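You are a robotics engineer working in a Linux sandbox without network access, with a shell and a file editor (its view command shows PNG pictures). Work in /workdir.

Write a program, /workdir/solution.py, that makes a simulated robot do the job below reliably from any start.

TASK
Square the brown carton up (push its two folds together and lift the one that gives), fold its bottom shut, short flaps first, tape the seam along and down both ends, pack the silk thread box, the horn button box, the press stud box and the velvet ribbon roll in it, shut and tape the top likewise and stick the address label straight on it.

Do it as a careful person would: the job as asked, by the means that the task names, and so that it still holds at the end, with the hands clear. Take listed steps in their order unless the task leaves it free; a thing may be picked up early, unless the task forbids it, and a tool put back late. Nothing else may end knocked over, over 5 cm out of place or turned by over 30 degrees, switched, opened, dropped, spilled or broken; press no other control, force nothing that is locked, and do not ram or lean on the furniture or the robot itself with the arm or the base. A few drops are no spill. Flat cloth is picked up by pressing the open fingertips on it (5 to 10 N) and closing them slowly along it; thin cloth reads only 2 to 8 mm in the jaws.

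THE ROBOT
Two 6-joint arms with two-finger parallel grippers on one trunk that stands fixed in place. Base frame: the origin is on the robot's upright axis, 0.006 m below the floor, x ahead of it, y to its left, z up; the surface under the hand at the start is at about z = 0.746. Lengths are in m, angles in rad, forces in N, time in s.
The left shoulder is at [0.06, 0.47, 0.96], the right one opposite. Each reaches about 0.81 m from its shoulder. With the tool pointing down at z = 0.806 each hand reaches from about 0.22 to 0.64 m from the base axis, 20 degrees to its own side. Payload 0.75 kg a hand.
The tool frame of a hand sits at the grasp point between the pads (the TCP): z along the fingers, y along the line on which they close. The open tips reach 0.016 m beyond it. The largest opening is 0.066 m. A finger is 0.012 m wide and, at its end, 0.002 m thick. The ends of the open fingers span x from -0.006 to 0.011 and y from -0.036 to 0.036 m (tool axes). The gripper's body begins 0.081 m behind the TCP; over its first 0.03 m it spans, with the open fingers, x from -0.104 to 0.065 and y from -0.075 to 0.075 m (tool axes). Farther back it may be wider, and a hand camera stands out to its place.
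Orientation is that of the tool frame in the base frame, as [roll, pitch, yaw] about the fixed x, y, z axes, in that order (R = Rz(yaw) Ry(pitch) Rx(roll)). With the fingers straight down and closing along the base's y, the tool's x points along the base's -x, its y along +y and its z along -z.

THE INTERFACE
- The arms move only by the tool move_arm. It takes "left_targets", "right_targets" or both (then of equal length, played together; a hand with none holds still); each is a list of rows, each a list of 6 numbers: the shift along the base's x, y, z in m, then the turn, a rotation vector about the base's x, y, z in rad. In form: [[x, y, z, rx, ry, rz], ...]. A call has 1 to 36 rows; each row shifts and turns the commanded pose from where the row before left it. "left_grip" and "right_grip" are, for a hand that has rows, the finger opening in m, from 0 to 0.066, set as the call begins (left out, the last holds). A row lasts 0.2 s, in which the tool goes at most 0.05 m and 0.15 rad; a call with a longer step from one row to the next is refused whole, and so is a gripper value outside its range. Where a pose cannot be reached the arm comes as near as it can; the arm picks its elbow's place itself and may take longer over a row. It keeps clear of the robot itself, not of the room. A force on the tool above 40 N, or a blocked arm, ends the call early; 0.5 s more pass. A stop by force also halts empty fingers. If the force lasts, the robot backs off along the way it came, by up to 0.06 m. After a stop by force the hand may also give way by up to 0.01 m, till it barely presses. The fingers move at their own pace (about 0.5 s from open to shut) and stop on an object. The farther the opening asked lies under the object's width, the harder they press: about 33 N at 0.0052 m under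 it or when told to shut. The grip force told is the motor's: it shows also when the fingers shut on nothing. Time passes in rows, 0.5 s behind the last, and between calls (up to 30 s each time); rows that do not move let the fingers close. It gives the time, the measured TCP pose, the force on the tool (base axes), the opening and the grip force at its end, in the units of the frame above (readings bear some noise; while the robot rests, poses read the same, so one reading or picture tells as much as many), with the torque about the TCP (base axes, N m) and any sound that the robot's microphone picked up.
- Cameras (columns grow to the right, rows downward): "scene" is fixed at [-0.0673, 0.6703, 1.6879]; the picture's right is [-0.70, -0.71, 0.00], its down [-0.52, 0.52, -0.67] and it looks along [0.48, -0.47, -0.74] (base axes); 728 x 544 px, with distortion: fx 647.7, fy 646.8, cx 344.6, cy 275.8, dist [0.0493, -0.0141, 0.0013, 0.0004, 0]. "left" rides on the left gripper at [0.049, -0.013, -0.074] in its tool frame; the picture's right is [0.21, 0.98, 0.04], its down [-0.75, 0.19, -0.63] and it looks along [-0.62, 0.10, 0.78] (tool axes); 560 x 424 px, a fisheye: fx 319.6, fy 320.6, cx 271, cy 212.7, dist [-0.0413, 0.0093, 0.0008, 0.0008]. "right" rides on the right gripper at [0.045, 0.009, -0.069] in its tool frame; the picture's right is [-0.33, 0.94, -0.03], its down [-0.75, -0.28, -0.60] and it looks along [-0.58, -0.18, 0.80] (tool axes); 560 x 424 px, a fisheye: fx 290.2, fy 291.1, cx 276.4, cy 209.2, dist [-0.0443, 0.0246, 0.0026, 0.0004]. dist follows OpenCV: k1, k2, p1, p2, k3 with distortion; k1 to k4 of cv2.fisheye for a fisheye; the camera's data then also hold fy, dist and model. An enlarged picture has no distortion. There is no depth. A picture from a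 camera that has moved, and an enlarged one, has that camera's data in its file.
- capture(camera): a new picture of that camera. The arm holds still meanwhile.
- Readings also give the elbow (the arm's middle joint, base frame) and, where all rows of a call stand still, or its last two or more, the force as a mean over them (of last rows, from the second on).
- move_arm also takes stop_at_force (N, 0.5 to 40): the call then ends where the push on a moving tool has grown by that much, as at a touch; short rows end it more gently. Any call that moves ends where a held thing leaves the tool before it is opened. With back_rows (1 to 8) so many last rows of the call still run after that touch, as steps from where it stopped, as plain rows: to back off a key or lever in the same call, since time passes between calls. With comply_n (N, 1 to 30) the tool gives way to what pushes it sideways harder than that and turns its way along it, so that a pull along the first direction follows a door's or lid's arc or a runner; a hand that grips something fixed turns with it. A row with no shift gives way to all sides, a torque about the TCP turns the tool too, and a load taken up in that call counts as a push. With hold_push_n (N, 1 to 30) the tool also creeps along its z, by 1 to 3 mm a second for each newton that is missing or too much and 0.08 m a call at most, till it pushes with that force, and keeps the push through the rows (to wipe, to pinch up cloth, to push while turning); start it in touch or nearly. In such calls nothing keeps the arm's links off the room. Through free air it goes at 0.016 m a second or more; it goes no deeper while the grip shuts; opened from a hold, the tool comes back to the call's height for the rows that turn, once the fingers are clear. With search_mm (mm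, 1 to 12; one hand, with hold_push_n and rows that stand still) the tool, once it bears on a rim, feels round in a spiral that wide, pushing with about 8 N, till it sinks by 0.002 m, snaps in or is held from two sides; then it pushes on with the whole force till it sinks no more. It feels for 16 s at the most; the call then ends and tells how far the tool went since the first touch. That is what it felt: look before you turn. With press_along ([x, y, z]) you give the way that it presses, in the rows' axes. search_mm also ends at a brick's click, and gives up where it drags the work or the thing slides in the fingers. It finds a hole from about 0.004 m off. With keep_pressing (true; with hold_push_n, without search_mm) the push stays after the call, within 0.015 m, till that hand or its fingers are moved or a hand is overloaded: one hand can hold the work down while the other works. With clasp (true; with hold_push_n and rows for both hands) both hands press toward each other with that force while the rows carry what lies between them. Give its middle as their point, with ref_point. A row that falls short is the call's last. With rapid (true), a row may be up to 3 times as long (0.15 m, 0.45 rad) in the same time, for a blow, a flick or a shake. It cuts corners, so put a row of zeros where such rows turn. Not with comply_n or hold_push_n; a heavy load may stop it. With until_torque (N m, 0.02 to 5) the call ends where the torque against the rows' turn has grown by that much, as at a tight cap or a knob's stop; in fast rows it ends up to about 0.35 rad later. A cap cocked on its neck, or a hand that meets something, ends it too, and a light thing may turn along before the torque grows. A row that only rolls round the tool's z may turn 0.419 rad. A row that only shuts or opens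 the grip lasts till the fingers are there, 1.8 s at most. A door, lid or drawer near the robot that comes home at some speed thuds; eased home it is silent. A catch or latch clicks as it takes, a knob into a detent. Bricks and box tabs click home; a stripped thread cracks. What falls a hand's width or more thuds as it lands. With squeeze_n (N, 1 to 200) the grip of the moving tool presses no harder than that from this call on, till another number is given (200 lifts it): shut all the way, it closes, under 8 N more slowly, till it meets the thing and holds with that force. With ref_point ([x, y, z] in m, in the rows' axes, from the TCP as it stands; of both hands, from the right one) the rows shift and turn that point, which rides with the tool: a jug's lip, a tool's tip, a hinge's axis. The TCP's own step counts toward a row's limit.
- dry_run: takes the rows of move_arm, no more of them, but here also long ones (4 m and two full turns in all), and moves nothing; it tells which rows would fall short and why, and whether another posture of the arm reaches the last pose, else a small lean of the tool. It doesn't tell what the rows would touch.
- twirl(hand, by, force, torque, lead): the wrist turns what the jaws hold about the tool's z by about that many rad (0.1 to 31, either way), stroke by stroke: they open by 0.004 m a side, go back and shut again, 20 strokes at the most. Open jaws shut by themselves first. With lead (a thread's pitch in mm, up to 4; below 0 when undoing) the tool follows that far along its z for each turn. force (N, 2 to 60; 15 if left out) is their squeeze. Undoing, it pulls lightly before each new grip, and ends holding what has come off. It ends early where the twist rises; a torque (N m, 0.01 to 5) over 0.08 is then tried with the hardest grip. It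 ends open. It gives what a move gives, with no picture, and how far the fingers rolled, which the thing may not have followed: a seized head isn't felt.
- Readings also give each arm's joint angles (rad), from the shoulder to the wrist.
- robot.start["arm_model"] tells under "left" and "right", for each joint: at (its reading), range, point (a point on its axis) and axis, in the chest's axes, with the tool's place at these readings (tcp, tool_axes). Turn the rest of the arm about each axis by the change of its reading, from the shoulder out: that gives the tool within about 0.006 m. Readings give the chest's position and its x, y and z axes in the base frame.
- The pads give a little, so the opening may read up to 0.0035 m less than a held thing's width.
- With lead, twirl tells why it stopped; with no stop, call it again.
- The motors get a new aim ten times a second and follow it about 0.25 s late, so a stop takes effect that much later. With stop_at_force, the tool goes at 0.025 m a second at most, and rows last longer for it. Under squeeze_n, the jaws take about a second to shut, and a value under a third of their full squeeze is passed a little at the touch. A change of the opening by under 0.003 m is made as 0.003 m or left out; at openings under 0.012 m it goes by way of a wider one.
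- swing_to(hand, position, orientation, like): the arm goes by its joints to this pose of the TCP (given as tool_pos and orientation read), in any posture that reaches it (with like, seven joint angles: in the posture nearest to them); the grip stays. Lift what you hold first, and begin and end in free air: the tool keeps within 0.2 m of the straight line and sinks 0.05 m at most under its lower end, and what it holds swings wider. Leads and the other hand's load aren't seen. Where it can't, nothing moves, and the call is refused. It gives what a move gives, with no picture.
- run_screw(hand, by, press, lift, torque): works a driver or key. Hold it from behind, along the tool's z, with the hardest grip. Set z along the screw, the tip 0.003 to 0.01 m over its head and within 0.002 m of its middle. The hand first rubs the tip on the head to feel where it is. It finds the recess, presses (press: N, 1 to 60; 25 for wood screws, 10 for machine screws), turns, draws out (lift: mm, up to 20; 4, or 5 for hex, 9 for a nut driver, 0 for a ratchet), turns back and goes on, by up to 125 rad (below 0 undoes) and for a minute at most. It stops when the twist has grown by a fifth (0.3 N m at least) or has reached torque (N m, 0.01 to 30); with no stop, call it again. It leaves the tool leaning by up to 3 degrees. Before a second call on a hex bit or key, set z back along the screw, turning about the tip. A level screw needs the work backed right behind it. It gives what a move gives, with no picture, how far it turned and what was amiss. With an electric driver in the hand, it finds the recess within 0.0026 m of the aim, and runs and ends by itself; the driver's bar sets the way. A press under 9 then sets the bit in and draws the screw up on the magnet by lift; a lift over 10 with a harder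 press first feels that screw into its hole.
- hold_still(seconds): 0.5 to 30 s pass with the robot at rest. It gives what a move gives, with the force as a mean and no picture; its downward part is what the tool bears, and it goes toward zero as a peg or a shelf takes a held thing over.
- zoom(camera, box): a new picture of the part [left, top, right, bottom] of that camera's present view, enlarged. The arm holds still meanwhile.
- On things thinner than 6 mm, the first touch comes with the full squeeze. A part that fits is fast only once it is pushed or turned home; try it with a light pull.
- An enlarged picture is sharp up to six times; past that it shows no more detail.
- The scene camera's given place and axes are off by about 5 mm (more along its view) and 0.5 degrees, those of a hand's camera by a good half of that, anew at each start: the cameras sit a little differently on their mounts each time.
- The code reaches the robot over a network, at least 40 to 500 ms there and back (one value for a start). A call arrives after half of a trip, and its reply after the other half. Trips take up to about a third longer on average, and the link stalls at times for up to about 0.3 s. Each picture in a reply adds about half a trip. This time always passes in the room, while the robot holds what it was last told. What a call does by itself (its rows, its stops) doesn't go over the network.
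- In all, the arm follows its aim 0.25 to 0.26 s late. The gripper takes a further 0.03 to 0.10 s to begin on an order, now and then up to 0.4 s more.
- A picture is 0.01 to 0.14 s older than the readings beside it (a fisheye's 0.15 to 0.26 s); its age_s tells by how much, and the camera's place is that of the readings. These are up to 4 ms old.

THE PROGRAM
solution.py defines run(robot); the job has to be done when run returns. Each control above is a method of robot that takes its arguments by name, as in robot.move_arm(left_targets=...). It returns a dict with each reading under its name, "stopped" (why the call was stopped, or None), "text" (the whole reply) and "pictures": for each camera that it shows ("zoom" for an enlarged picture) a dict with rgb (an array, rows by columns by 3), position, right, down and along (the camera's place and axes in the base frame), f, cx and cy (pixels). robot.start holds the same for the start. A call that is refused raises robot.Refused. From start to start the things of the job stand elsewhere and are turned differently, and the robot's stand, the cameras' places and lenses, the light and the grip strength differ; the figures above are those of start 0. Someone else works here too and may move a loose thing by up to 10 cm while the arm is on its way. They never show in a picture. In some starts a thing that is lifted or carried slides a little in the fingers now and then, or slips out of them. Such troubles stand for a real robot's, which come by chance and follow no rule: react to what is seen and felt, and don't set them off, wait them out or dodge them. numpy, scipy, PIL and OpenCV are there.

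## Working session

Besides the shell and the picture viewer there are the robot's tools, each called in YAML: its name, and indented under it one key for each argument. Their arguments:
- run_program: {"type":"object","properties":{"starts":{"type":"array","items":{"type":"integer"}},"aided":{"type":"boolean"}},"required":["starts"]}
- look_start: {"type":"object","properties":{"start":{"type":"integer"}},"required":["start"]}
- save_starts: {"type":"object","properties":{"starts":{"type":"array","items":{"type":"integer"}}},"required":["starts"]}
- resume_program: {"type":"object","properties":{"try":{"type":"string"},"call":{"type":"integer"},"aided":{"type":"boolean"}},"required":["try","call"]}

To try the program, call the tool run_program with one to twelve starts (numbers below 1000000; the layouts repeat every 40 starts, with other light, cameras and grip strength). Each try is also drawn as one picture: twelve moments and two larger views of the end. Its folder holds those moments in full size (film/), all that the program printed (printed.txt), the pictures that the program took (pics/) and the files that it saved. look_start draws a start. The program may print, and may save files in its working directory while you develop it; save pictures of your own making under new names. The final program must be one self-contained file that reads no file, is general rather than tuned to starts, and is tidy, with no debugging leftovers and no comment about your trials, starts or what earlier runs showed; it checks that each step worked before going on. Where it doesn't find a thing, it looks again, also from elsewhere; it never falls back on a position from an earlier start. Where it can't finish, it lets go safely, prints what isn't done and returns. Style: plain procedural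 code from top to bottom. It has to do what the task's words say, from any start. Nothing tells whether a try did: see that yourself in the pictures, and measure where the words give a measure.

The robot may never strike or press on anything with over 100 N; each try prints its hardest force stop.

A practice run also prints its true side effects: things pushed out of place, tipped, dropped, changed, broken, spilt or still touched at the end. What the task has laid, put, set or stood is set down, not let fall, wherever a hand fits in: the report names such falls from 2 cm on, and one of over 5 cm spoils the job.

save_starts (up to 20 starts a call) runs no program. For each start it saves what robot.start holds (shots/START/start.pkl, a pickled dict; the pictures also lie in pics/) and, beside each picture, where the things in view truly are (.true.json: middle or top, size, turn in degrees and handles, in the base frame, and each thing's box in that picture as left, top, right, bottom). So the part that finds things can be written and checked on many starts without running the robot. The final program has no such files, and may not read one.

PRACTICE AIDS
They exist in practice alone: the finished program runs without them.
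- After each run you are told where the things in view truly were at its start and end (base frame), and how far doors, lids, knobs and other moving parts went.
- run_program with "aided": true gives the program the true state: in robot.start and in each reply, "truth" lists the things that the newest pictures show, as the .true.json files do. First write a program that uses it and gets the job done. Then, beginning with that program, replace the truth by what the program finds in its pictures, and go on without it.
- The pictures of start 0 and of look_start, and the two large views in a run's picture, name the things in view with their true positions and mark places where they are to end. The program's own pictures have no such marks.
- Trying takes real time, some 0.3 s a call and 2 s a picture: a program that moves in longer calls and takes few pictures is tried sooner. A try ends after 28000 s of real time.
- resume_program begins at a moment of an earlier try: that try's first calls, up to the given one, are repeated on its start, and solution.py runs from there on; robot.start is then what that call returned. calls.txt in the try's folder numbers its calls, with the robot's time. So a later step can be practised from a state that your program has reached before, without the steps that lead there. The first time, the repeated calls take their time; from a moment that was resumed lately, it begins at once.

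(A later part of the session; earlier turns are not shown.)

```bash
cd /workdir && ls && wc -l src/* dev/*.py && cat s.sh b.sh p.sh d.sh w.sh z.sh v.sh
```

```text
b.sh
d.sh
dev
mont.py
p.sh
pics
r.py
runs
s.sh
shots
show_truth.py
solution.py
src
start0
tools.py
v.sh
w.sh
z.sh
  244 src/1_arm.py
  203 src/2_room.py
   56 src/3_things.py
  672 src/5_job.py
  107 dev/aid.py
  218 dev/arm_v1.py
   20 dev/cam.py
   39 dev/dry.py
   93 dev/h.py
   56 dev/kin.py
    8 dev/lay.py
   15 dev/t.py
  165 dev/x0.py
 1896 total
# sh s.sh RUN FIRST LAST  (resume at a stage)   |  ST=n sh s.sh - survey LAST
cd /workdir; echo "def main(robot):
    for n in ('long flaps','short flaps'): S.get('room',{}).pop(n,0)
    staged('$2','${3:-end}')" > dev/t.py
if [ "$1" = - ]; then sh b.sh; else r=$(basename $(ls -d runs/$1* | head -1)); n=$(grep "STAGE $2 at" runs/$r/printed.txt | awk '{print $4}'); echo "resume $r $n"; sh b.sh $r $n; fi
cd /workdir; (echo "RESUME='$1 $2'.split(); DRY=False"; cat src/*.py dev/cam.py dev/h.py dev/aid.py dev/t.py) > solution.py; python3 dev/dry.py $ST
cd /workdir; n=$(ls -d runs/* | tail -1 | cut -d_ -f1); for d in ${n}_*; do echo "== $d"; grep -v '^ *$' $d/printed.txt | grep -v ' File ' | awk '!/^[0-9]+ [LR]\[/ || /\||heard|stopped|REACH/ || ENVIRON["A"]' | grep -E "${1:-.}" | tail -${2:-200} | sed -E "s/ g0.0//g; s/ [0-9]d//g; s/\[ +/[/g; s/ +/ /g; s/ \(the readings.*measured one//" | cut -c1-200; done
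cd /workdir; for s in $*; do echo "$s: $(V=1 python3 dev/dry.py $s | grep -E 'TIGHT|Trouble|Error|STAGE|END|MISSING' | awk '/STAGE/{st=$2;next}{printf "[%s] %s; ",st,$0}' | sed -E 's/ +/ /g; s/TIGHT //g; s/ \(0s\)//g')"; done
cd /workdir; W=1 V=1 python3 dev/dry.py $1 | grep -E 'WHY|TIGHT|Trouble|Error|STAGE|File' | grep -vE ' in (run|main|staged|job|choose)' | sed -E 's/ +/ /g' | tail -${2:-12} | cut -c1-260
cd /workdir; rm -f pics/m.png; n=$(ls -d runs/* | tail -1 | cut -d_ -f1); python3 mont.py ${3:-$1} ${2:-480} $(for d in ${n}_*; do ls $d/pics/*${4:-zoom}.png | tail -$1; done)
cd /workdir; rm -f pics/m.png; n=$(ls -d runs/* | tail -1 | cut -d_ -f1); python3 mont.py ${1:-3} ${2:-600} $(ls ${n}_*${3}/pics/*.png | grep -v /000_ | grep -E "${4:-.}")
```

```bash
cd /workdir && cat src/1_arm.py src/2_room.py
```

```text
import math
from itertools import product

import cv2
import numpy as np
from scipy import ndimage
from scipy.optimize import least_squares
from scipy.spatial.transform import Rotation

X, Y, Z = np.eye(3)
DEG = np.pi / 180
SIDES = ("left", "right")
SHOULDER = {"left": np.array([0.06, 0.47, 0.96]), "right": np.array([0.06, -0.47, 0.96])}
MIRROR = {"left": np.array([-1, 1, 1, -1, 1, -1]), "right": np.ones(6)}
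UPPER, BEND, FORE, HAND = 0.30585, 0.19595, 0.3, 0.1997
LOW = np.array([-3.0, -1.75, 0.36, -3.0, 0.12, -3.0])
HIGH = np.array([3.0, 1.21, 3.05, 3.0, 2.16, 3.0])
STIFFNESS = np.array([150, 265, 227, 60, 100, 10])
TIP = np.array([0.002, 0, 0.016])

S = {}


class Trouble(Exception):
    """A step can't be done, or didn't work."""


# ---------------------------------------------------------------- geometry

def unit(v):
    v = np.asarray(v, float)
    return v / np.linalg.norm(v)


def rot(v):
    x, y, z = v
    a = math.sqrt(x * x + y * y + z * z) + 1e-12
    k = np.array([[0, -z, y], [z, 0, -x], [-y, x, 0]]) / a
    return np.eye(3) + math.sin(a) * k + (1 - math.cos(a)) * k @ k


def rotvec(m):
    return Rotation.from_matrix(m).as_rotvec()


def frame(z, x):
    """Tool axes with the fingers along z and the camera's side toward x."""
    z = unit(z)
    x = unit(x - np.dot(x, z) * z)
    return np.column_stack([x, np.cross(z, x), z])


def spin(axis, degrees):
    return rot(axis * degrees * DEG)


def tool(tilt, heading, roll):
    """Tool axes that are tilted from straight down toward a heading; at roll 0 the camera is underneath."""
    return spin(Z, heading) @ spin(Y, 180 - tilt) @ spin(Z, roll)


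def heading_of(v):
    return math.atan2(v[1], v[0]) / DEG


# ---------------------------------------------------------------- arms
# A pose is (place of the fingertips' middle, tool axes).

def forward(side, q):
    """Elbow, wrist, fingertips and tool axes at these joint angles."""
    base = rot(Z * q[0])
    elbow = SHOULDER[side] + base @ rot(Y * (q[1] + BEND)) @ Z * UPPER
    arm = base @ rot(Y * (q[1] + q[2]))
    wrist = elbow + arm @ Z * FORE
    m = arm @ rot(Z * q[3]) @ rot(Y * q[4]) @ rot(Z * q[5])
    return elbow, wrist, wrist + m @ (Z * HAND + TIP), m


def arm_angles(wrist):
    """The first three joint angles for the wrist at a place, counted from the shoulder."""
    d = np.linalg.norm(wrist)
    e = math.acos((d * d - UPPER ** 2 - FORE ** 2) / (2 * UPPER * FORE))
    lift = math.acos(wrist[2] / d) - math.atan2(FORE * math.sin(e), UPPER + FORE * math.cos(e))
    return math.atan2(wrist[1], wrist[0]), lift - BEND, e + BEND


def posture(side, p, m):
    """The joint angles that reach a pose, or None."""
    wrist = p - m @ (Z * HAND + TIP) - SHOULDER[side]
    if not 0.05 < np.linalg.norm(wrist) < UPPER + FORE:
        return None
    q0, q1, q2 = arm_angles(wrist)
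    n = (rot(Z * q0) @ rot(Y * (q1 + q2))).T @ m
    q = np.array([q0, q1, q2, math.atan2(n[1, 2], n[0, 2]), math.atan2(math.hypot(n[0, 2], n[1, 2]), n[2, 2]),
                  math.atan2(n[2, 1], -n[2, 0])])
    return q if np.all(q >= LOW) and np.all(q <= HIGH) else None


def joints(side):
    return np.delete(np.array(S["reply"][side + "_joint angles"], float), 2) * MIRROR[side]


def pose(side):
    """Where the hand is read to be."""
    m = Rotation.from_euler("xyz", S["reply"][side + "_orientation"]).as_matrix()
    return np.array(S["reply"][side + "_tool_pos"]) + m @ TIP, m


def aim(side):
    """Where the hand was last sent."""
    return S[side]["aim"]


def width(side):
    return S["reply"][side + "_grip_width"]


def reset_aim(side, at=None):
    """Take up the arm from a pose that was commanded as it is, or from where it stopped."""
    q, drag = joints(side), np.array([0, 1, 0.6, 0, 0, 0]) * bool(at)
    S[side] = dict(sent=at or forward(side, q + lead(side, q, drag))[2:], aim=at or pose(side), q=q, drag=drag,
                   trim=np.zeros(6), known=bool(at))


def lead(side, q, drag):
    """By how much the joints must be led to make up for their sag and friction."""
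    r = np.linalg.norm((forward(side, q)[1] - SHOULDER[side])[:2]) - 0.45
    sag = np.array([0, 24 + 62 * r, 6.3, 0, 0, 0])
    friction = np.array([3.4, 20 + 35 * r, 9 + 10 * r, 4, 5, 4])
    return (friction * drag - sag) / 1000


def pushing(side, p, m, force):
    """The pose to aim at so that the fingertips, held up at p, push with a force."""
    q = posture(side, p, m)
    if q is None:
        return p, m
    torque = np.array([(forward(side, q + d)[2] - p) @ force for d in np.eye(6) * 1e-5]) / 1e-5
    return forward(side, np.clip(q + torque / STIFFNESS, LOW + 0.001, HIGH - 0.001))[2:]


def step_between(a, b):
    return np.r_[(b[0] - b[1] @ TIP) - (a[0] - a[1] @ TIP), rotvec(b[1] @ a[1].T)]


def advance(side, arm, p, m):
    """Move an arm's aim on to a pose, and give the row that leads there."""
    q = posture(side, p, m)
    if q is None or np.abs(q - arm["q"]).max() > 1.2:
        raise Trouble(f"the {side} hand can't reach {np.round(p, 3)}")
    drag = np.clip(arm["drag"] + (q - arm["q"]) / 0.002, -1, 1)
    trim = arm["trim"] * np.exp(-np.abs(q - arm["q"]).max() / 0.5)
    sent = forward(side, np.clip(q + lead(side, q, drag) + trim, LOW - 0.04, HIGH + 0.005))[2:]
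    row = step_between(arm["sent"], sent)
    arm.update(sent=sent, aim=(p, m), q=q, drag=drag, trim=trim)
    return row


def move(left=None, right=None, step=0.025, turn=0.12, **options):
    """Take one hand or both through lists of poses. Tells whether the move ran to its end."""
    ways = {s: w for s, w in zip(SIDES, (left, right)) if w is not None}
    arms = {s: dict(S[s]) for s in ways}
    rows = {s: [] for s in ways}
    for goals in zip(*ways.values()):
        legs = {}
        for s, (p, m) in zip(ways, goals):
            p0, m0 = arms[s]["aim"]
            legs[s] = p0, m0, p - p0, rotvec(m @ m0.T)
        n = max(max(np.linalg.norm(dp) / step, np.linalg.norm(dm) / turn) for _, _, dp, dm in legs.values())
        n = max(1, int(np.ceil(n)))
        for k in np.arange(1, n + 1) / n:
            steps = {s: advance(s, arms[s], p + k * dp, rot(k * dm) @ m) for s, (p, m, dp, dm) in legs.items()}
            parts = 1 + int(max(max(np.linalg.norm(v[:3]) / 0.049, np.linalg.norm(v[3:]) / 0.149)
                                for v in steps.values()))
            for s in ways:
                rows[s] += [(steps[s] / parts).tolist()] * parts
    for i in range(0, max(map(len, rows.values())), 36):
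        S["reply"] = S["robot"].move_arm(**{s + "_targets": rows[s][i:i + 36] for s in ways}, **options)
        if S["reply"]["stopped"] or "out of reach" in S["reply"]["text"]:
            for s in SIDES if S["reply"]["stopped"] else ways:
                reset_aim(s)
            return False
    S.update(arms)
    return True


def go(side, p, m=None, **options):
    return move(**{side: [(p, aim(side)[1] if m is None else m)]}, **options)


def shift(side, by, **options):
    return go(side, aim(side)[0] + by, **options)


def grip(side, opening, **options):
    move(**{side: [aim(side)] * 3, side + "_grip": opening}, **options)
    return width(side)


def settle(*sides, within=0.0025):
    """In free air, take out what is left between the aim and the reading."""
    for _ in range(2):
        off = [s for s in sides if np.linalg.norm(aim(s)[0] - pose(s)[0]) > within]
        if not off:
            return
        for s in off:
            arm = S[s]
            arm["trim"] = np.clip(arm["trim"] + arm["q"] - joints(s), -0.08, 0.08)
            arm["q"] = joints(s)
        move(**{s: [aim(s)] for s in off})


def take_up(side):
    """Make the commanded pose of a free hand known again."""
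    p, m = pose(side)
    S["reply"] = S["robot"].swing_to(hand=side, position=(p - m @ TIP).tolist(),
                                     orientation=Rotation.from_matrix(m).as_euler("xyz").tolist(),
                                     like=list(S["reply"][side + "_joint angles"]))
    reset_aim(side, None if S["reply"]["stopped"] else (p, m))


def pin(side, force):
    """Press down, and keep pressing till the hand is moved."""
    move(**{side: [aim(side)] * 18}, hold_push_n=force, press_along=[0, 0, -1], keep_pressing=True)


def unpin(side):
    shift(side, Z * 0.075, step=0.008)
    take_up(side)


def wait(seconds):
    while seconds > 0:
        S["reply"] = S["robot"].hold_still(seconds=float(np.clip(seconds, 0.5, 30)))
        seconds -= 30


def bear_down(side, by, most=0.03):
    """Lower the aim till it lies this far under the hand. Tells whether something holds the hand up."""
    lowest = aim(side)[0][2] - most
    while (missing := by - (pose(side)[0] - aim(side)[0])[2]) > 0.002:
        if aim(side)[0][2] < lowest or not shift(side, -Z * missing, step=0.005):
            return False
    return True


# ---------------------------------------------------------------- room to move
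# A block is (middle, axes, half sizes). S["room"] names lists of blocks; S["held"] has those in each hand.

def block(o, m, low, high):
    """A block from two corners, in mm along the axes m from o."""
    low, high = np.array(low) / 1000, np.array(high) / 1000
    return o + m @ (low + high) / 2, m, (high - low) / 2


def moved(blocks, p, m):
    return [(p + m @ c, m @ k, half) for c, k, half in blocks]


def skin(blocks, gap=0.03):
    """Points on the faces of blocks."""
    points = [np.zeros((0, 3))]
    for c, m, half in blocks:
        grid = np.array(list(product(*(np.linspace(-1, 1, int(2 * h / gap) + 2) for h in half))))
        points.append(c + (grid[np.abs(grid).max(1) == 1] * half) @ m.T)
    return np.vstack(points)


STAND = [block(np.zeros(3), np.eye(3), *corners) for corners in (
    ((-300, -650, 600), (200, 650, 820)), ((-150, -40, 800), (0, 40, 1600)))]
BODY = [block(-TIP, np.eye(3), *corners) for corners in (
    ((-26, -76, -98), (30, 76, -73)), ((-34, -25, -185), (25, 25, -98)), ((-110, -25, -137), (-34, 25, -93)),
    ((30, -28, -92), (68, 28, -62)), ((-45, -45, -245), (45, 45, -180)))]
BODY_SKIN = skin(BODY)
FINGER = np.array([(x, y, z) for z, xs, ys in (
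    (16, (-4, 8), (0, 2)), (0, (-8, 12), (1, 9)), (-15, (-13, 17), (2, 16)), (-30, (-19, 24), (4, 23)),
    (-45, (-24, 35), (6, 27)), (-60, (-16, 26), (6, 27))) for x in xs for y in ys]) / 1000 - TIP


def fingers(opening):
    finger = FINGER + Y * opening / 2
    return np.vstack([finger, finger * [1, -1, 1]])


def forearm(side, q):
    elbow, wrist = forward(side, q)[:2]
    return block(elbow, rot(Z * q[0]) @ rot(Y * (q[1] + q[2])), (-35, -40, -30), (35, 40, 300))


def arm_blocks(side, q, opening):
    wide = opening * 500
    jaws = [block(-TIP, np.eye(3), (low, -thick - wide, back), (high, thick + wide, front))
            for low, high, thick, back, front in ((-24, 35, 27, -73, -28), (-16, 20, 19, -28, -5), (-7, 11, 8, -5, 16))]
    return moved(BODY + jaws + S["held"][side], *forward(side, q)[2:]) + [forearm(side, q)]


def distance(points, blocks):
    """The least distance of points from blocks; below zero inside one."""
    if not blocks or not len(points):
        return 1.0
    c, m, half = (np.array(v) for v in zip(*blocks))
    d = np.abs((points - c[:, None]) @ m) - half[:, None]
    deep = d.max(-1).min()
    return deep if deep < 0 else math.sqrt((np.maximum(d, 0) ** 2).sum(-1).min())


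def other(side):
    return SIDES[side == "left"]


def blocks_but(*names):
    return [b for name, blocks in S["room"].items() if name not in names for b in blocks]


def clearance(side, q, opening, touch=(), skip=(), near=(), beside=()):
    """The room round an arm. Its fingers and load may meet what touch names and the blocks near;
    beside are the other arm's blocks."""
    elbow, wrist, p, m = forward(side, q)
    tips = p + np.vstack([fingers(opening), S["load"][side]]) @ m.T
    body = p + BODY_SKIN @ m.T
    things, robot = blocks_but(*skip), [*STAND, *beside]
    return min(distance(tips, blocks_but(*touch, *skip)), distance(body, [*things, *near]),
               distance(np.vstack([tips, body]), robot) - 0.012,
               distance(np.linspace(elbow, wrist, 8), things + robot) - 0.05)


def slack(q):
    """How far the joints are from their ends, as a length to compare with a clearance."""
    return min((q - LOW).min(), (HIGH - q).min()) * 0.1


def margin(side, poses, opening=0.0, near=None, **options):
    """The least room that an arm has along poses; below zero if it can't go there."""
    qs = []
    for at in poses:
        q = posture(side, *at)
        if q is None or (qs and np.abs(q - qs[-1]).max() > 2):
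            return -1.0
        qs.append(q)
    least = min(map(slack, qs))
    for q, blocks in zip(qs, near or [()] * len(qs)):
        least = min(least, clearance(side, q, opening, near=blocks, **options))
        if least < 0:
            break
    return least


def gap(side, poses, blocks, opening=0.0):
    """How near a hand comes to blocks along poses."""
    if any(posture(side, *at) is None for at in poses):
        return -1.0
    return min(distance(p + np.vstack([fingers(opening), BODY_SKIN]) @ m.T, blocks) for p, m in poses)


def resting(side):
    """The blocks of an arm where it is."""
    return arm_blocks(side, S[side]["q"], width(side))


def choose(what, options, score, enough=0.015, least=0.002):
    """The first option that leaves enough room, or else the one that leaves most."""
    best, most = None, least
    for option in options:
        room = score(option)
        if room > most:
            best, most = option, room
        if room >= enough:
            break
    if best is None:
        raise Trouble(f"there is no room to {what}")
    return best


def choose_pair(what, options, way, score, opening=0.0, enough=0.015):
    """An option for each hand, such that both have room and their ways keep apart."""
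    good = {}
    for side in SIDES:
        good[side] = []
        for option in options[side]:
            room = min(score(side, option), enough)
            if room > 0:
                good[side].append((room, option, [posture(side, *at) for at in way(side, option)]))
            if sum(found[0] >= enough for found in good[side]) >= 25:
                break

    def together(pair):
        left, right = pair
        apart = min(clearance("left", a, 0.0, skip=S["room"], beside=arm_blocks("right", b, opening))
                    for a, b in zip(left[2], right[2]))
        return min(left[0], right[0], apart)

    ranked = [list(enumerate(sorted(good[side], key=lambda found: -found[0])[:25])) for side in SIDES]
    pairs = sorted(product(*ranked), key=lambda pair: pair[0][0] + pair[1][0])
    left, right = choose(what, ((a[1], b[1]) for a, b in pairs), together, enough)
    return {"left": left[1], "right": right[1]}


def hold(side, blocks=(), at=None):
    """Note what a hand carries, from its blocks in the room while the hand is at a pose."""
    p, m = at or pose(side)
    S["held"][side] = moved(blocks, -m.T @ p, m.T)
    S["load"][side] = skin(S["held"][side])


def travel(side, p, m, opening=None, **options):
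    """Go through free air to a pose, by a detour if the direct way is too tight."""
    if not S[side]["known"]:
        take_up(side)
    start, end = S[side]["q"], posture(side, p, m)
    if end is None:
        raise Trouble(f"the {side} hand can't reach {np.round(p, 3)}")
    beside = resting(other(side))
    wide = max(width(side), opening or 0)
    ends = [(q, clearance(side, q, wide, beside=beside) - 0.004) for q in (start, end)]

    def route(vias):
        stops = [start, *vias, end]
        return [q for a, b in zip(stops, stops[1:]) for q in np.linspace(a, b, int(np.abs(b - a).max() / 0.08) + 2)[1:]]

    def spare(qs):
        least = 1.0
        for q in qs[::3] + qs[1::3] + qs[2::3]:
            wanted = min(0.035, *(room + 0.04 * np.abs(q - e).max() for e, room in ends))
            least = min(least, clearance(side, q, wide, beside=beside) - wanted)
            if least < -0.015:
                break
        return least

    def raised(q, by):
        wrist = forward(side, q)[1] - SHOULDER[side] + Z * by
        return np.r_[arm_angles(wrist * min(1, 0.56 / np.linalg.norm(wrist))), q[3:]]

    def detours():
        yield []
        for by in (0.05, 0.1, 0.17, 0.25, 0.35):
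            yield [raised((start + end) / 2, by)]
            yield [raised(start, by), raised(end, by)]
        random = np.random.default_rng(0)
        for spread in np.linspace(0.2, 0.9, 150):
            yield [np.clip(raised(q, 0.12) + random.normal(0, spread, 6) * [0.5, 0.5, 0.5, 1, 0.6, 1], LOW + 0.1, HIGH - 0.1)
                   for q in (start, end)]

    qs = choose(f"move the {side} hand", map(route, detours()), spare, enough=0, least=-0.015)
    if opening is not None:
        options[side + "_grip"] = opening
    if not move(**{side: [forward(side, q)[2:] for q in qs]}, step=0.045, turn=0.145, **options):
        raise Trouble(f"the {side} hand was stopped on its way: {S['reply']['stopped']}")
```

```bash
cd /workdir && cat src/3_things.py && sed -n 1,330p src/5_job.py
```

```text
# ---------------------------------------------------------------- the things of the job
# The standing carton has x across the seam, y along it and z up, from the middle of its walls.
# Its walls and upper flaps count round from +x; a flap's angle is 0 upright and 90 shut.

HALF = np.array([0.0765, 0.1065])
HINGE = np.array([0.0505, 0.0465])
FLAP, CARD = 0.075, 0.0035
LID = HINGE[0] + CARD / 2
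FLAPS = ("far flap", "left flap", "near flap", "right flap")
CARTON = ("walls", *FLAPS)
GOODS = ("silk thread box", "horn button box", "press stud box", "velvet ribbon roll")
HANDLE, ROLLER, ROLLER_RADIUS = np.array([-0.036, -0.017, 0.016]), np.array([0.141, -0.051, 0.029]), 0.012


def wall_axes(k, i):
    return k @ spin(Z, 90 * i)


def flap_frame(c, k, i, angle):
    """The middle of a flap's crease, and axes with x out of its outer face and z toward its edge."""
    m = wall_axes(k, i)
    return c + m @ [HALF[i % 2], 0, HINGE[i % 2]], m @ spin(Y, -angle)


def flap_block(c, k, i, angle):
    wide = HALF[1 - i % 2] * 1000 - 1
    return block(*flap_frame(c, k, i, angle), (-2, -wide, 0), (2, wide, FLAP * 1000))


def wall_blocks(c, k, depth):
    out, wide, high = (1000 * np.tile(v, 2) for v in (HALF, HALF[::-1], HINGE))
    return [block(c, wall_axes(k, i), (out[i] - 2, -wide[i], -depth * 1000), (out[i] + 2, wide[i], high[i]))
            for i in range(4)]


def note_carton(c, k, flaps):
    S["carton"], S["flaps"] = (c, k), list(flaps)
    S["room"]["walls"] = wall_blocks(c, k, c[2] - S["board"][0][2])
    for i, name in enumerate(FLAPS):
        S["room"][name] = [flap_block(c, k, i, flaps[i])]


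def note_flaps(angles):
    note_carton(*S["carton"], [angles.get(i, a) for i, a in enumerate(S["flaps"])])


def tube_block(c, k):
    return c, k, np.r_[HALF + CARD / 2, HINGE[0] + FLAP]


def gun_blocks(g, m):
    return [block(g, m, *corners) for corners in (
        ((-20, -24, 0), (90, 40, 58)), ((3, -47, 0), (67, 63, 58)), ((-153, -32, 12), (-20, -2, 46)),
        ((60, -63, 0), (153, -25, 58)))]


# ---------------------------------------------------------------- picking and putting

def rest(*sides):
    """Take hands out of the way."""
    for side in sides:
        sign = 1 if side == "left" else -1
        travel(side, np.array([0.3, sign * 0.42, 1.0]), tool(0, 0, 0))


def grasps(name):
    """Poses in which to take one of the goods, the upright ones first."""
    c, k, half = S["room"][name][0]
    turns = range(0, 360, 30) if "roll" in name else (0, 180)
    leans = sorted(product(range(-40, 41, 10), range(-24, 25, 8)), key=lambda v: abs(v[0]) + 2 * abs(v[1]))
    for (pitch, bank), turn in product(leans, turns):
        m = k @ spin(Z, turn) @ spin(X, bank) @ spin(Y, 180 + pitch)
        yield c + Z * (half[2] - 0.01) + m[:, 2] * (0.007 + half[1] * math.sin(abs(bank) * DEG) / 2), m


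def in_jaws(name, at):
    """The block of one of the goods once the jaws have squared it to themselves."""
    c, k, half = S["room"][name][0]
    across = at[1][:, 1]
    along = unit(np.cross(across, Z))
    return c, np.column_stack([along, across, np.cross(along, across)]), half


def from_above(p, m):
    return [(p - m[:, 2] * 0.03 + Z * 0.04, m), (p - m[:, 2] * 0.03, m), (p, m)]


def grasp_margin(side, name, at):
    return margin(side, from_above(*at), 0.066, touch=("board", name))


def lowered(side, spot, m):
    """The pose, with these tool axes, in which what the hand holds comes down on a spot."""
    c, k, half = S["held"][side][0]
    return spot + Z * (np.abs((m @ k)[2]) @ half) - m @ c, m


def pick(side, name):
    """Take one of the goods, looking at it again from just above."""
    for _ in range(4):
        at = choose(f"take the {name}", grasps(name), lambda at: grasp_margin(side, name, at), 0.008)
        travel(side, *from_above(*at)[0], 0.066)
        before = S["room"][name][0]
        find_good(name, side)
        c, k, half = S["room"][name][0]
        if np.linalg.norm(c - before[0]) > 0.015:
            continue
        at = min(grasps(name), key=lambda new: np.abs(new[1] - at[1]).sum())
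        go(side, *from_above(*at)[1])
        settle(side)
        go(side, *at, step=0.008)
        if abs(grip(side, 0.0, squeeze_n=12) - 2 * half[1]) < 0.008:
            hold(side, [in_jaws(name, at)], at)
            del S["room"][name]
            shift(side, Z * 0.05, step=0.012)
            return
        grip(side, 0.066)
        go(side, *from_above(*at)[0])
    raise Trouble(f"the {name} can't be gripped")


def let_go(side, name):
    """Open the jaws a little, and note where what they held now stands."""
    c, k, half = moved(S["held"][side], *pose(side))[0]
    foot = c - Z * (np.abs(k[2]) @ half)
    grip(side, min(0.066, width(side) + 0.012))
    hold(side)
    S["room"][name] = [(foot + Z * half[2], spin(Z, heading_of(k[:, 0])), half)]


def set_down(side, name, spots, suits):
    """Put what a hand holds on the first of these spots where it suits what comes next."""
    o, _ = S["board"]
    held = S["held"][side][0]
    leans = sorted(product(range(-20, 21, 10), repeat=2), key=np.linalg.norm)[:21]

    def options():
        for spot, turn in product(spots, range(0, 180, 30)):
            S["room"][name] = [(spot + Z * held[2][2], spin(Z, turn), held[2])]
            fits = distance(skin(S["room"][name], 0.015), blocks_but(name, "board")) > 0.02 and suits()
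            del S["room"][name]
            for (pitch, bank), back in product(leans if fits else [], (0, 180)):
                yield lowered(side, spot, spin(Z, turn + back) @ spin(X, bank) @ spin(Y, pitch) @ held[1].T)

    p, m = choose(f"set the {name} down", options(), lambda at: grasp_margin(side, name, at), 0.008)
    travel(side, p + Z * 0.05, m)
    go(side, p - Z * 0.002, step=0.01)
    let_go(side, name)
    move(**{side: from_above(p, m)[1::-1]}, step=0.015)


def board_spots(cost):
    """Places all over the board's top, the cheapest first."""
    o, b = S["board"]
    return sorted((o + b @ [x, y, 0] for x, y in product(np.arange(-0.145, 0.15, 0.02), np.arange(-0.385, 0.4, 0.02))), key=cost)


def move_aside(name, suits):
    """Put one of the goods where it is not in the way."""
    was = S["room"][name][0][0]
    side = max(SIDES, key=lambda s: max(min(grasp_margin(s, name, at), 0.008) for at in grasps(name)))
    pick(side, name)
    set_down(side, name, board_spots(lambda p: np.linalg.norm(p - was) + 0.8 * np.linalg.norm(p - SHOULDER[side])), suits)


# ---------------------------------------------------------------- squaring up

def fold_shifts(angle, front):
    """How far the left and the right fold have moved once the carton is opened to an angle
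    and its lower long wall is raised to another."""
    end, front = (angle - front) * DEG, front * DEG
    return (np.array([0, 0, 0.21 * math.sin(front)]),
            np.array([0, 0.36 - 0.21 * math.cos(front) - 0.15 * math.cos(end), 0.15 * math.sin(end) - 0.0055]))


def left_fold_way(option):
    """The left hand's poses: over its fold, beside it, on the board, pushing, lifted, and leaning away."""
    o, k = S["flat"]
    x, tilt, turn, roll = option
    return [(o + k @ [x, y, z], k @ tool(lean, -90 + turn, roll)) for y, z, lean in (
        (0.04, 0.09, tilt), (0.016, 0.02, tilt), (0.016, 0, tilt), (-0.008, 0, tilt), (-0.004, 0.2, tilt),
        (0.03, 0.05, 44))]


def left_fold_margin(option, skip=()):
    return margin("left", left_fold_way(option), touch=("board", "walls"), skip=skip)


def left_fold_options():
    return [(x, tilt, turn, roll) for xs in ((-0.025, 0, -0.04, 0.025), (-0.075, -0.1))
            for tilt, turn, x, roll in product((23, 30, 38), (0, 15, -15, 30), xs, (180, 0))]


def make_room():
    """Move goods that are in the way of the left hand at its fold, or of the standing carton."""
    def in_way(option):
        return [name for name in GOODS if left_fold_margin(option, set(GOODS) - {name}) < 0.006]

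    def off_work_place(name):
        return distance(skin(S["room"][name]), [tube_block(*S["place"])]) > 0.03

    possible = [option for option in left_fold_options() if left_fold_margin(option, GOODS) > 0.008]
    if not possible:
        raise Trouble("the carton's left fold is out of reach")
    option = min(possible, key=lambda option: len(in_way(option)))
    for name in GOODS:
        if name in in_way(option) or not off_work_place(name):
            move_aside(name, lambda: off_work_place(name) and left_fold_margin(option, set(S["room"]) - {name}) > 0.008
                       and distance(skin(S["room"][name]), arm_blocks("left", posture("left", *left_fold_way(option)[2]), 0)) > 0.015)


def square_up():
    """Push the two folds together, lift the right one and crease the walls beyond square."""
    o, k = S["flat"]
    y = k[:, 1]
    option = choose("reach the left fold", left_fold_options(), left_fold_margin, 0.01)
    (over_left, left_axes), _, (left, _), *_, away = left_fold_way(option)
    right = o + k @ [max(option[0], -0.04), -0.378, 0]

    def right_way(m):
        return [(right + Z * 0.09, m), (right, m)] + [(right + y * 0.016 + k @ fold_shifts(*a)[1], m) for a in ((60, 10), (137, 68))]

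    right_axes = choose("reach the right fold", (k @ tool(tilt, 90 + turn, roll) for tilt, turn, roll in
                                                 product((25, 20, 30), (0, -15, 15, -30), (180, 0))),
                        lambda m: margin("right", right_way(m), touch=("board", "walls")), 0.01)
    travel("left", over_left, left_axes, 0.0)
    travel("right", right + Z * 0.09, right_axes, 0.0)
    move([(left + Z * 0.02, left_axes)], [(right + Z * 0.02, right_axes)])
    move([(left - Z * 0.008, left_axes)], [(right - Z * 0.008, right_axes)], step=0.006)
    left[2], right[2] = pose("left")[0][2] - 0.003, pose("right")[0][2] + 0.002
    move([(left, left_axes)], [(right, right_axes)])
    line = unit((left - right) * [1, 1, 0])
    lean = rotvec(away[1] @ left_axes.T)

    def level(side, p, m, force):
        return np.r_[pushing(side, p, m, force)[0][:2], p[2]], m

    def push(*stages, step=0.006):
        """Go through stages of opening angle, angle of the lower wall, force and lean of the left hand."""
        fine = [stage for a, b in zip(stages, stages[1:]) for stage in np.linspace(a, b, 7)[1:]]
        move([level("left", left - y * 0.012 + k @ fold_shifts(a, front)[0], rot(lean * part) @ left_axes, -line * force)
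              for a, front, force, part in fine],
             [level("right", right + y * 0.012 + k @ fold_shifts(a, front)[1], right_axes, line * force)
              for a, front, force, _ in fine], step=step)

    push((2, 0, 0, 0), (2, 0, 16, 0), step=0.004)
    push((2, 0, 17, 0), (12, 0, 13, 0), (30, 0, 8, 0), (66, 14, 4, 0))
    push((66, 14, 4, 0), (100, 36, 4, 0), (137, 68, 4, 0), step=0.012)
    wait(10)
    push((137, 68, 4, 0), (118, 42, 3, 0.7), (104, 14, 2, 1), step=0.012)
    go("left", *away, step=0.005)
    shift("right", -y * 0.04, step=0.005)
    move([(away[0] + Z * 0.06 + y * 0.02, away[1])], [(aim("right")[0] + Z * 0.05 - y * 0.03, right_axes)])
    return o + k @ [0, -HALF[1], HALF[0] + CARD / 2], k @ spin(Y, -90)


def work_place():
    """Where the carton is to stand: on the board, clear of gun and feeder, and handy for both arms."""
    o, b = S["board"]
    for spot in board_spots(lambda p: np.linalg.norm((p[:2] - [0.39, -0.15]) * [1.2, 1])):
        c = spot + Z * (HINGE[0] + FLAP)
        k = spin(Z, np.interp(c[1], [-0.35, -0.05], [15, 50]))
        points = skin([tube_block(c, k)])
        if (np.all(np.abs((points - o) @ b)[:, :2] < [0.22, 0.43])
                and distance(points, S["room"]["gun"] + S["room"]["feeder"] + S["room"]["label"]) > 0.085):
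            return c, k
    raise Trouble("there is no place for the carton")


def stand_up(c, k):
    """Take the lying carton by its upper bottom flap and stand it on its top flaps at the work place.
    A short drag over the board at the end pulls it square."""
    S["room"]["walls"] = [tube_block(c, k)]
    goal, goal_axes = S["place"]
    turn, drag = rotvec(goal_axes @ k.T), goal_axes[:, 1] * 0.03

    def carried(at, part):
        m = rot(turn * part) @ k
        middle = c + (goal - drag - c) * part
        middle[2] = S["board"][0][2] + np.abs(m[2]) @ tube_block(c, k)[2] + 0.03
        in_line = frame(at[1][:, 2] * [1, 1, 0], at[1][:, 0])
        return middle + m @ k.T @ (at[0] - c), m @ k.T @ in_line

    def way(at):
        p, m = at
        return [(p - m[:, 2] * 0.045, m), at] + [carried(at, part) for part in np.linspace(0, 1, 10)]

    def pinches():
        for pitch, yaw, sign in product((9, 18), (0, 15, 30, -15), (1, -1)):
            z = k @ spin(X, yaw) @ spin(Y, pitch) @ -Z
            yield c + k @ [HALF[0] - 0.003, 0, HINGE[0] + FLAP - 0.02], frame(z, sign * np.cross(z, Z))

    at = choose("stand the carton up", pinches(), lambda at: margin("right", way(at), 0.04, skip=("walls",)))
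    poses = way(at)
    travel("right", *poses[0], 0.04)
    settle("right")
    go("right", *at, step=0.01)
    if grip("right", 0.0, squeeze_n=200) < 0.0008:
        raise Trouble("the carton's flap was missed")
    move(right=poses[2:], step=0.012)
    settle("right")
    shift("right", -Z * 0.04, step=0.006)
    shift("right", drag, step=0.005)
    grip("right", 0.03)
    shift("right", Z * 0.045)
    note_carton(goal, goal_axes, [0] * 4)


# ---------------------------------------------------------------- flaps

def flap_way(i, option, angles, across=0.0):
    """The poses in which a fingertip comes down beside a flap and turns it through these angles."""
    c, k = S["carton"]
    offset, m = option
    face = np.sign(angles[-1] - angles[0])
    points = []
    for angle in angles:
        hinge, axes = flap_frame(c, k, i, angle)
        reach = np.interp(abs(angle), [20, 80], [0.06, (0.052, 0.04, 0.052, 0.06)[i]])
        points.append(hinge + axes @ [face * 0.005, 0, reach] + offset + k[:, 0] * np.interp(angle, [40, 85], [0, across]))
    outside = points[0] + wall_axes(k, i)[:, 0] * (0.035 if angles[0] < -45 else 0)
    return [(p, m) for p in (np.r_[outside[:2], c[2] + LID + FLAP + 0.025], outside, *points)]


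def flap_margin(side, i, poses, angles, opening=0.0, **options):
    """The room of a hand on its way with a flap."""
    rest_angle = S["flaps"][i]
    pushed = np.clip([angles[0], angles[0], *angles, angles[-1]], *sorted((rest_angle, angles[-1])))
    return margin(side, poses, opening, near=[[flap_block(*S["carton"], i, a)] for a in pushed], skip=(FLAPS[i],), **options)


def plan_long_flaps(goal, turns, alongs, extra=lambda side, option: 1.0):
    """A way for each hand to turn its long flap to an angle, the left hand taking the far flap."""
    c, k = S["carton"]
    index = {"left": 0, "right": 2}
    angles = {side: np.linspace(S["flaps"][i] - np.sign(goal) * 22, goal, 7) for side, i in index.items()}

    def way(side, option):
        return flap_way(index[side], option, angles[side])

    def score(side, option):
        room = flap_margin(side, index[side], way(side, option), angles[side], touch=CARTON if goal > 0 else ())
        return min(room, extra(side, option)) if room > 0 else room

    for along in alongs:
        options = {side: [(k[:, 1] * along, k @ tool(tilt, turn, roll)) for tilt, turn, roll in
                          product((35, 25, 45, 55, 65, 15, 75), turns[side], (0, 180, 90, -90))] for side in SIDES}
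        try:
            return choose_pair("turn the long flaps", options, way, score)
        except Trouble:
            continue
    raise Trouble("there is no room to turn the long flaps")


def arc(first, last):
    return np.linspace(first, last, 13)


def splay_flaps():
    """Crease the long flaps outward, so that a hand fits into the carton."""
    plan = plan_long_flaps(-105, {"left": (-90, -70, -50, -105), "right": (90, 110, 70, 135)}, (0.06, 0.03, 0.075))
    ways = {side: flap_way(i, plan[side], arc(S["flaps"][i] + 22, -105)) for side, i in zip(SIDES, (0, 2))}
    for side in SIDES[::-1]:
        travel(side, *ways[side][0], 0.0)
    move(**{side: ways[side][1:] for side in SIDES}, step=0.012)
    wait(10)
    move(**{side: ways[side][:6:-2] + ways[side][:1] for side in SIDES}, step=0.02)
    note_flaps({0: -60, 2: -60})


def fold_short_flaps():
    """Fold both short flaps in, and leave the right hand's open fingers holding them down.
    The hands push nearly in line, or they would shear the carton flat again."""
    c, k = S["carton"]
    angles = {1: arc(S["flaps"][1] - 22, 108), 3: arc(S["flaps"][3] - 22, 92)}
    swept = [flap_block(c, k, 0, a) for a in range(0, 46, 9)]

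    def right_way(option):
        across, m = option
        span = m[:, 1] * np.sign(m[:, 1] @ k[:, 1]) * 0.035
        return flap_way(3, (span, m), angles[3], across) + [(c + k @ [across, -0.006, LID - 0.026], m)]

    def right_margin(option):
        poses = right_way(option)
```

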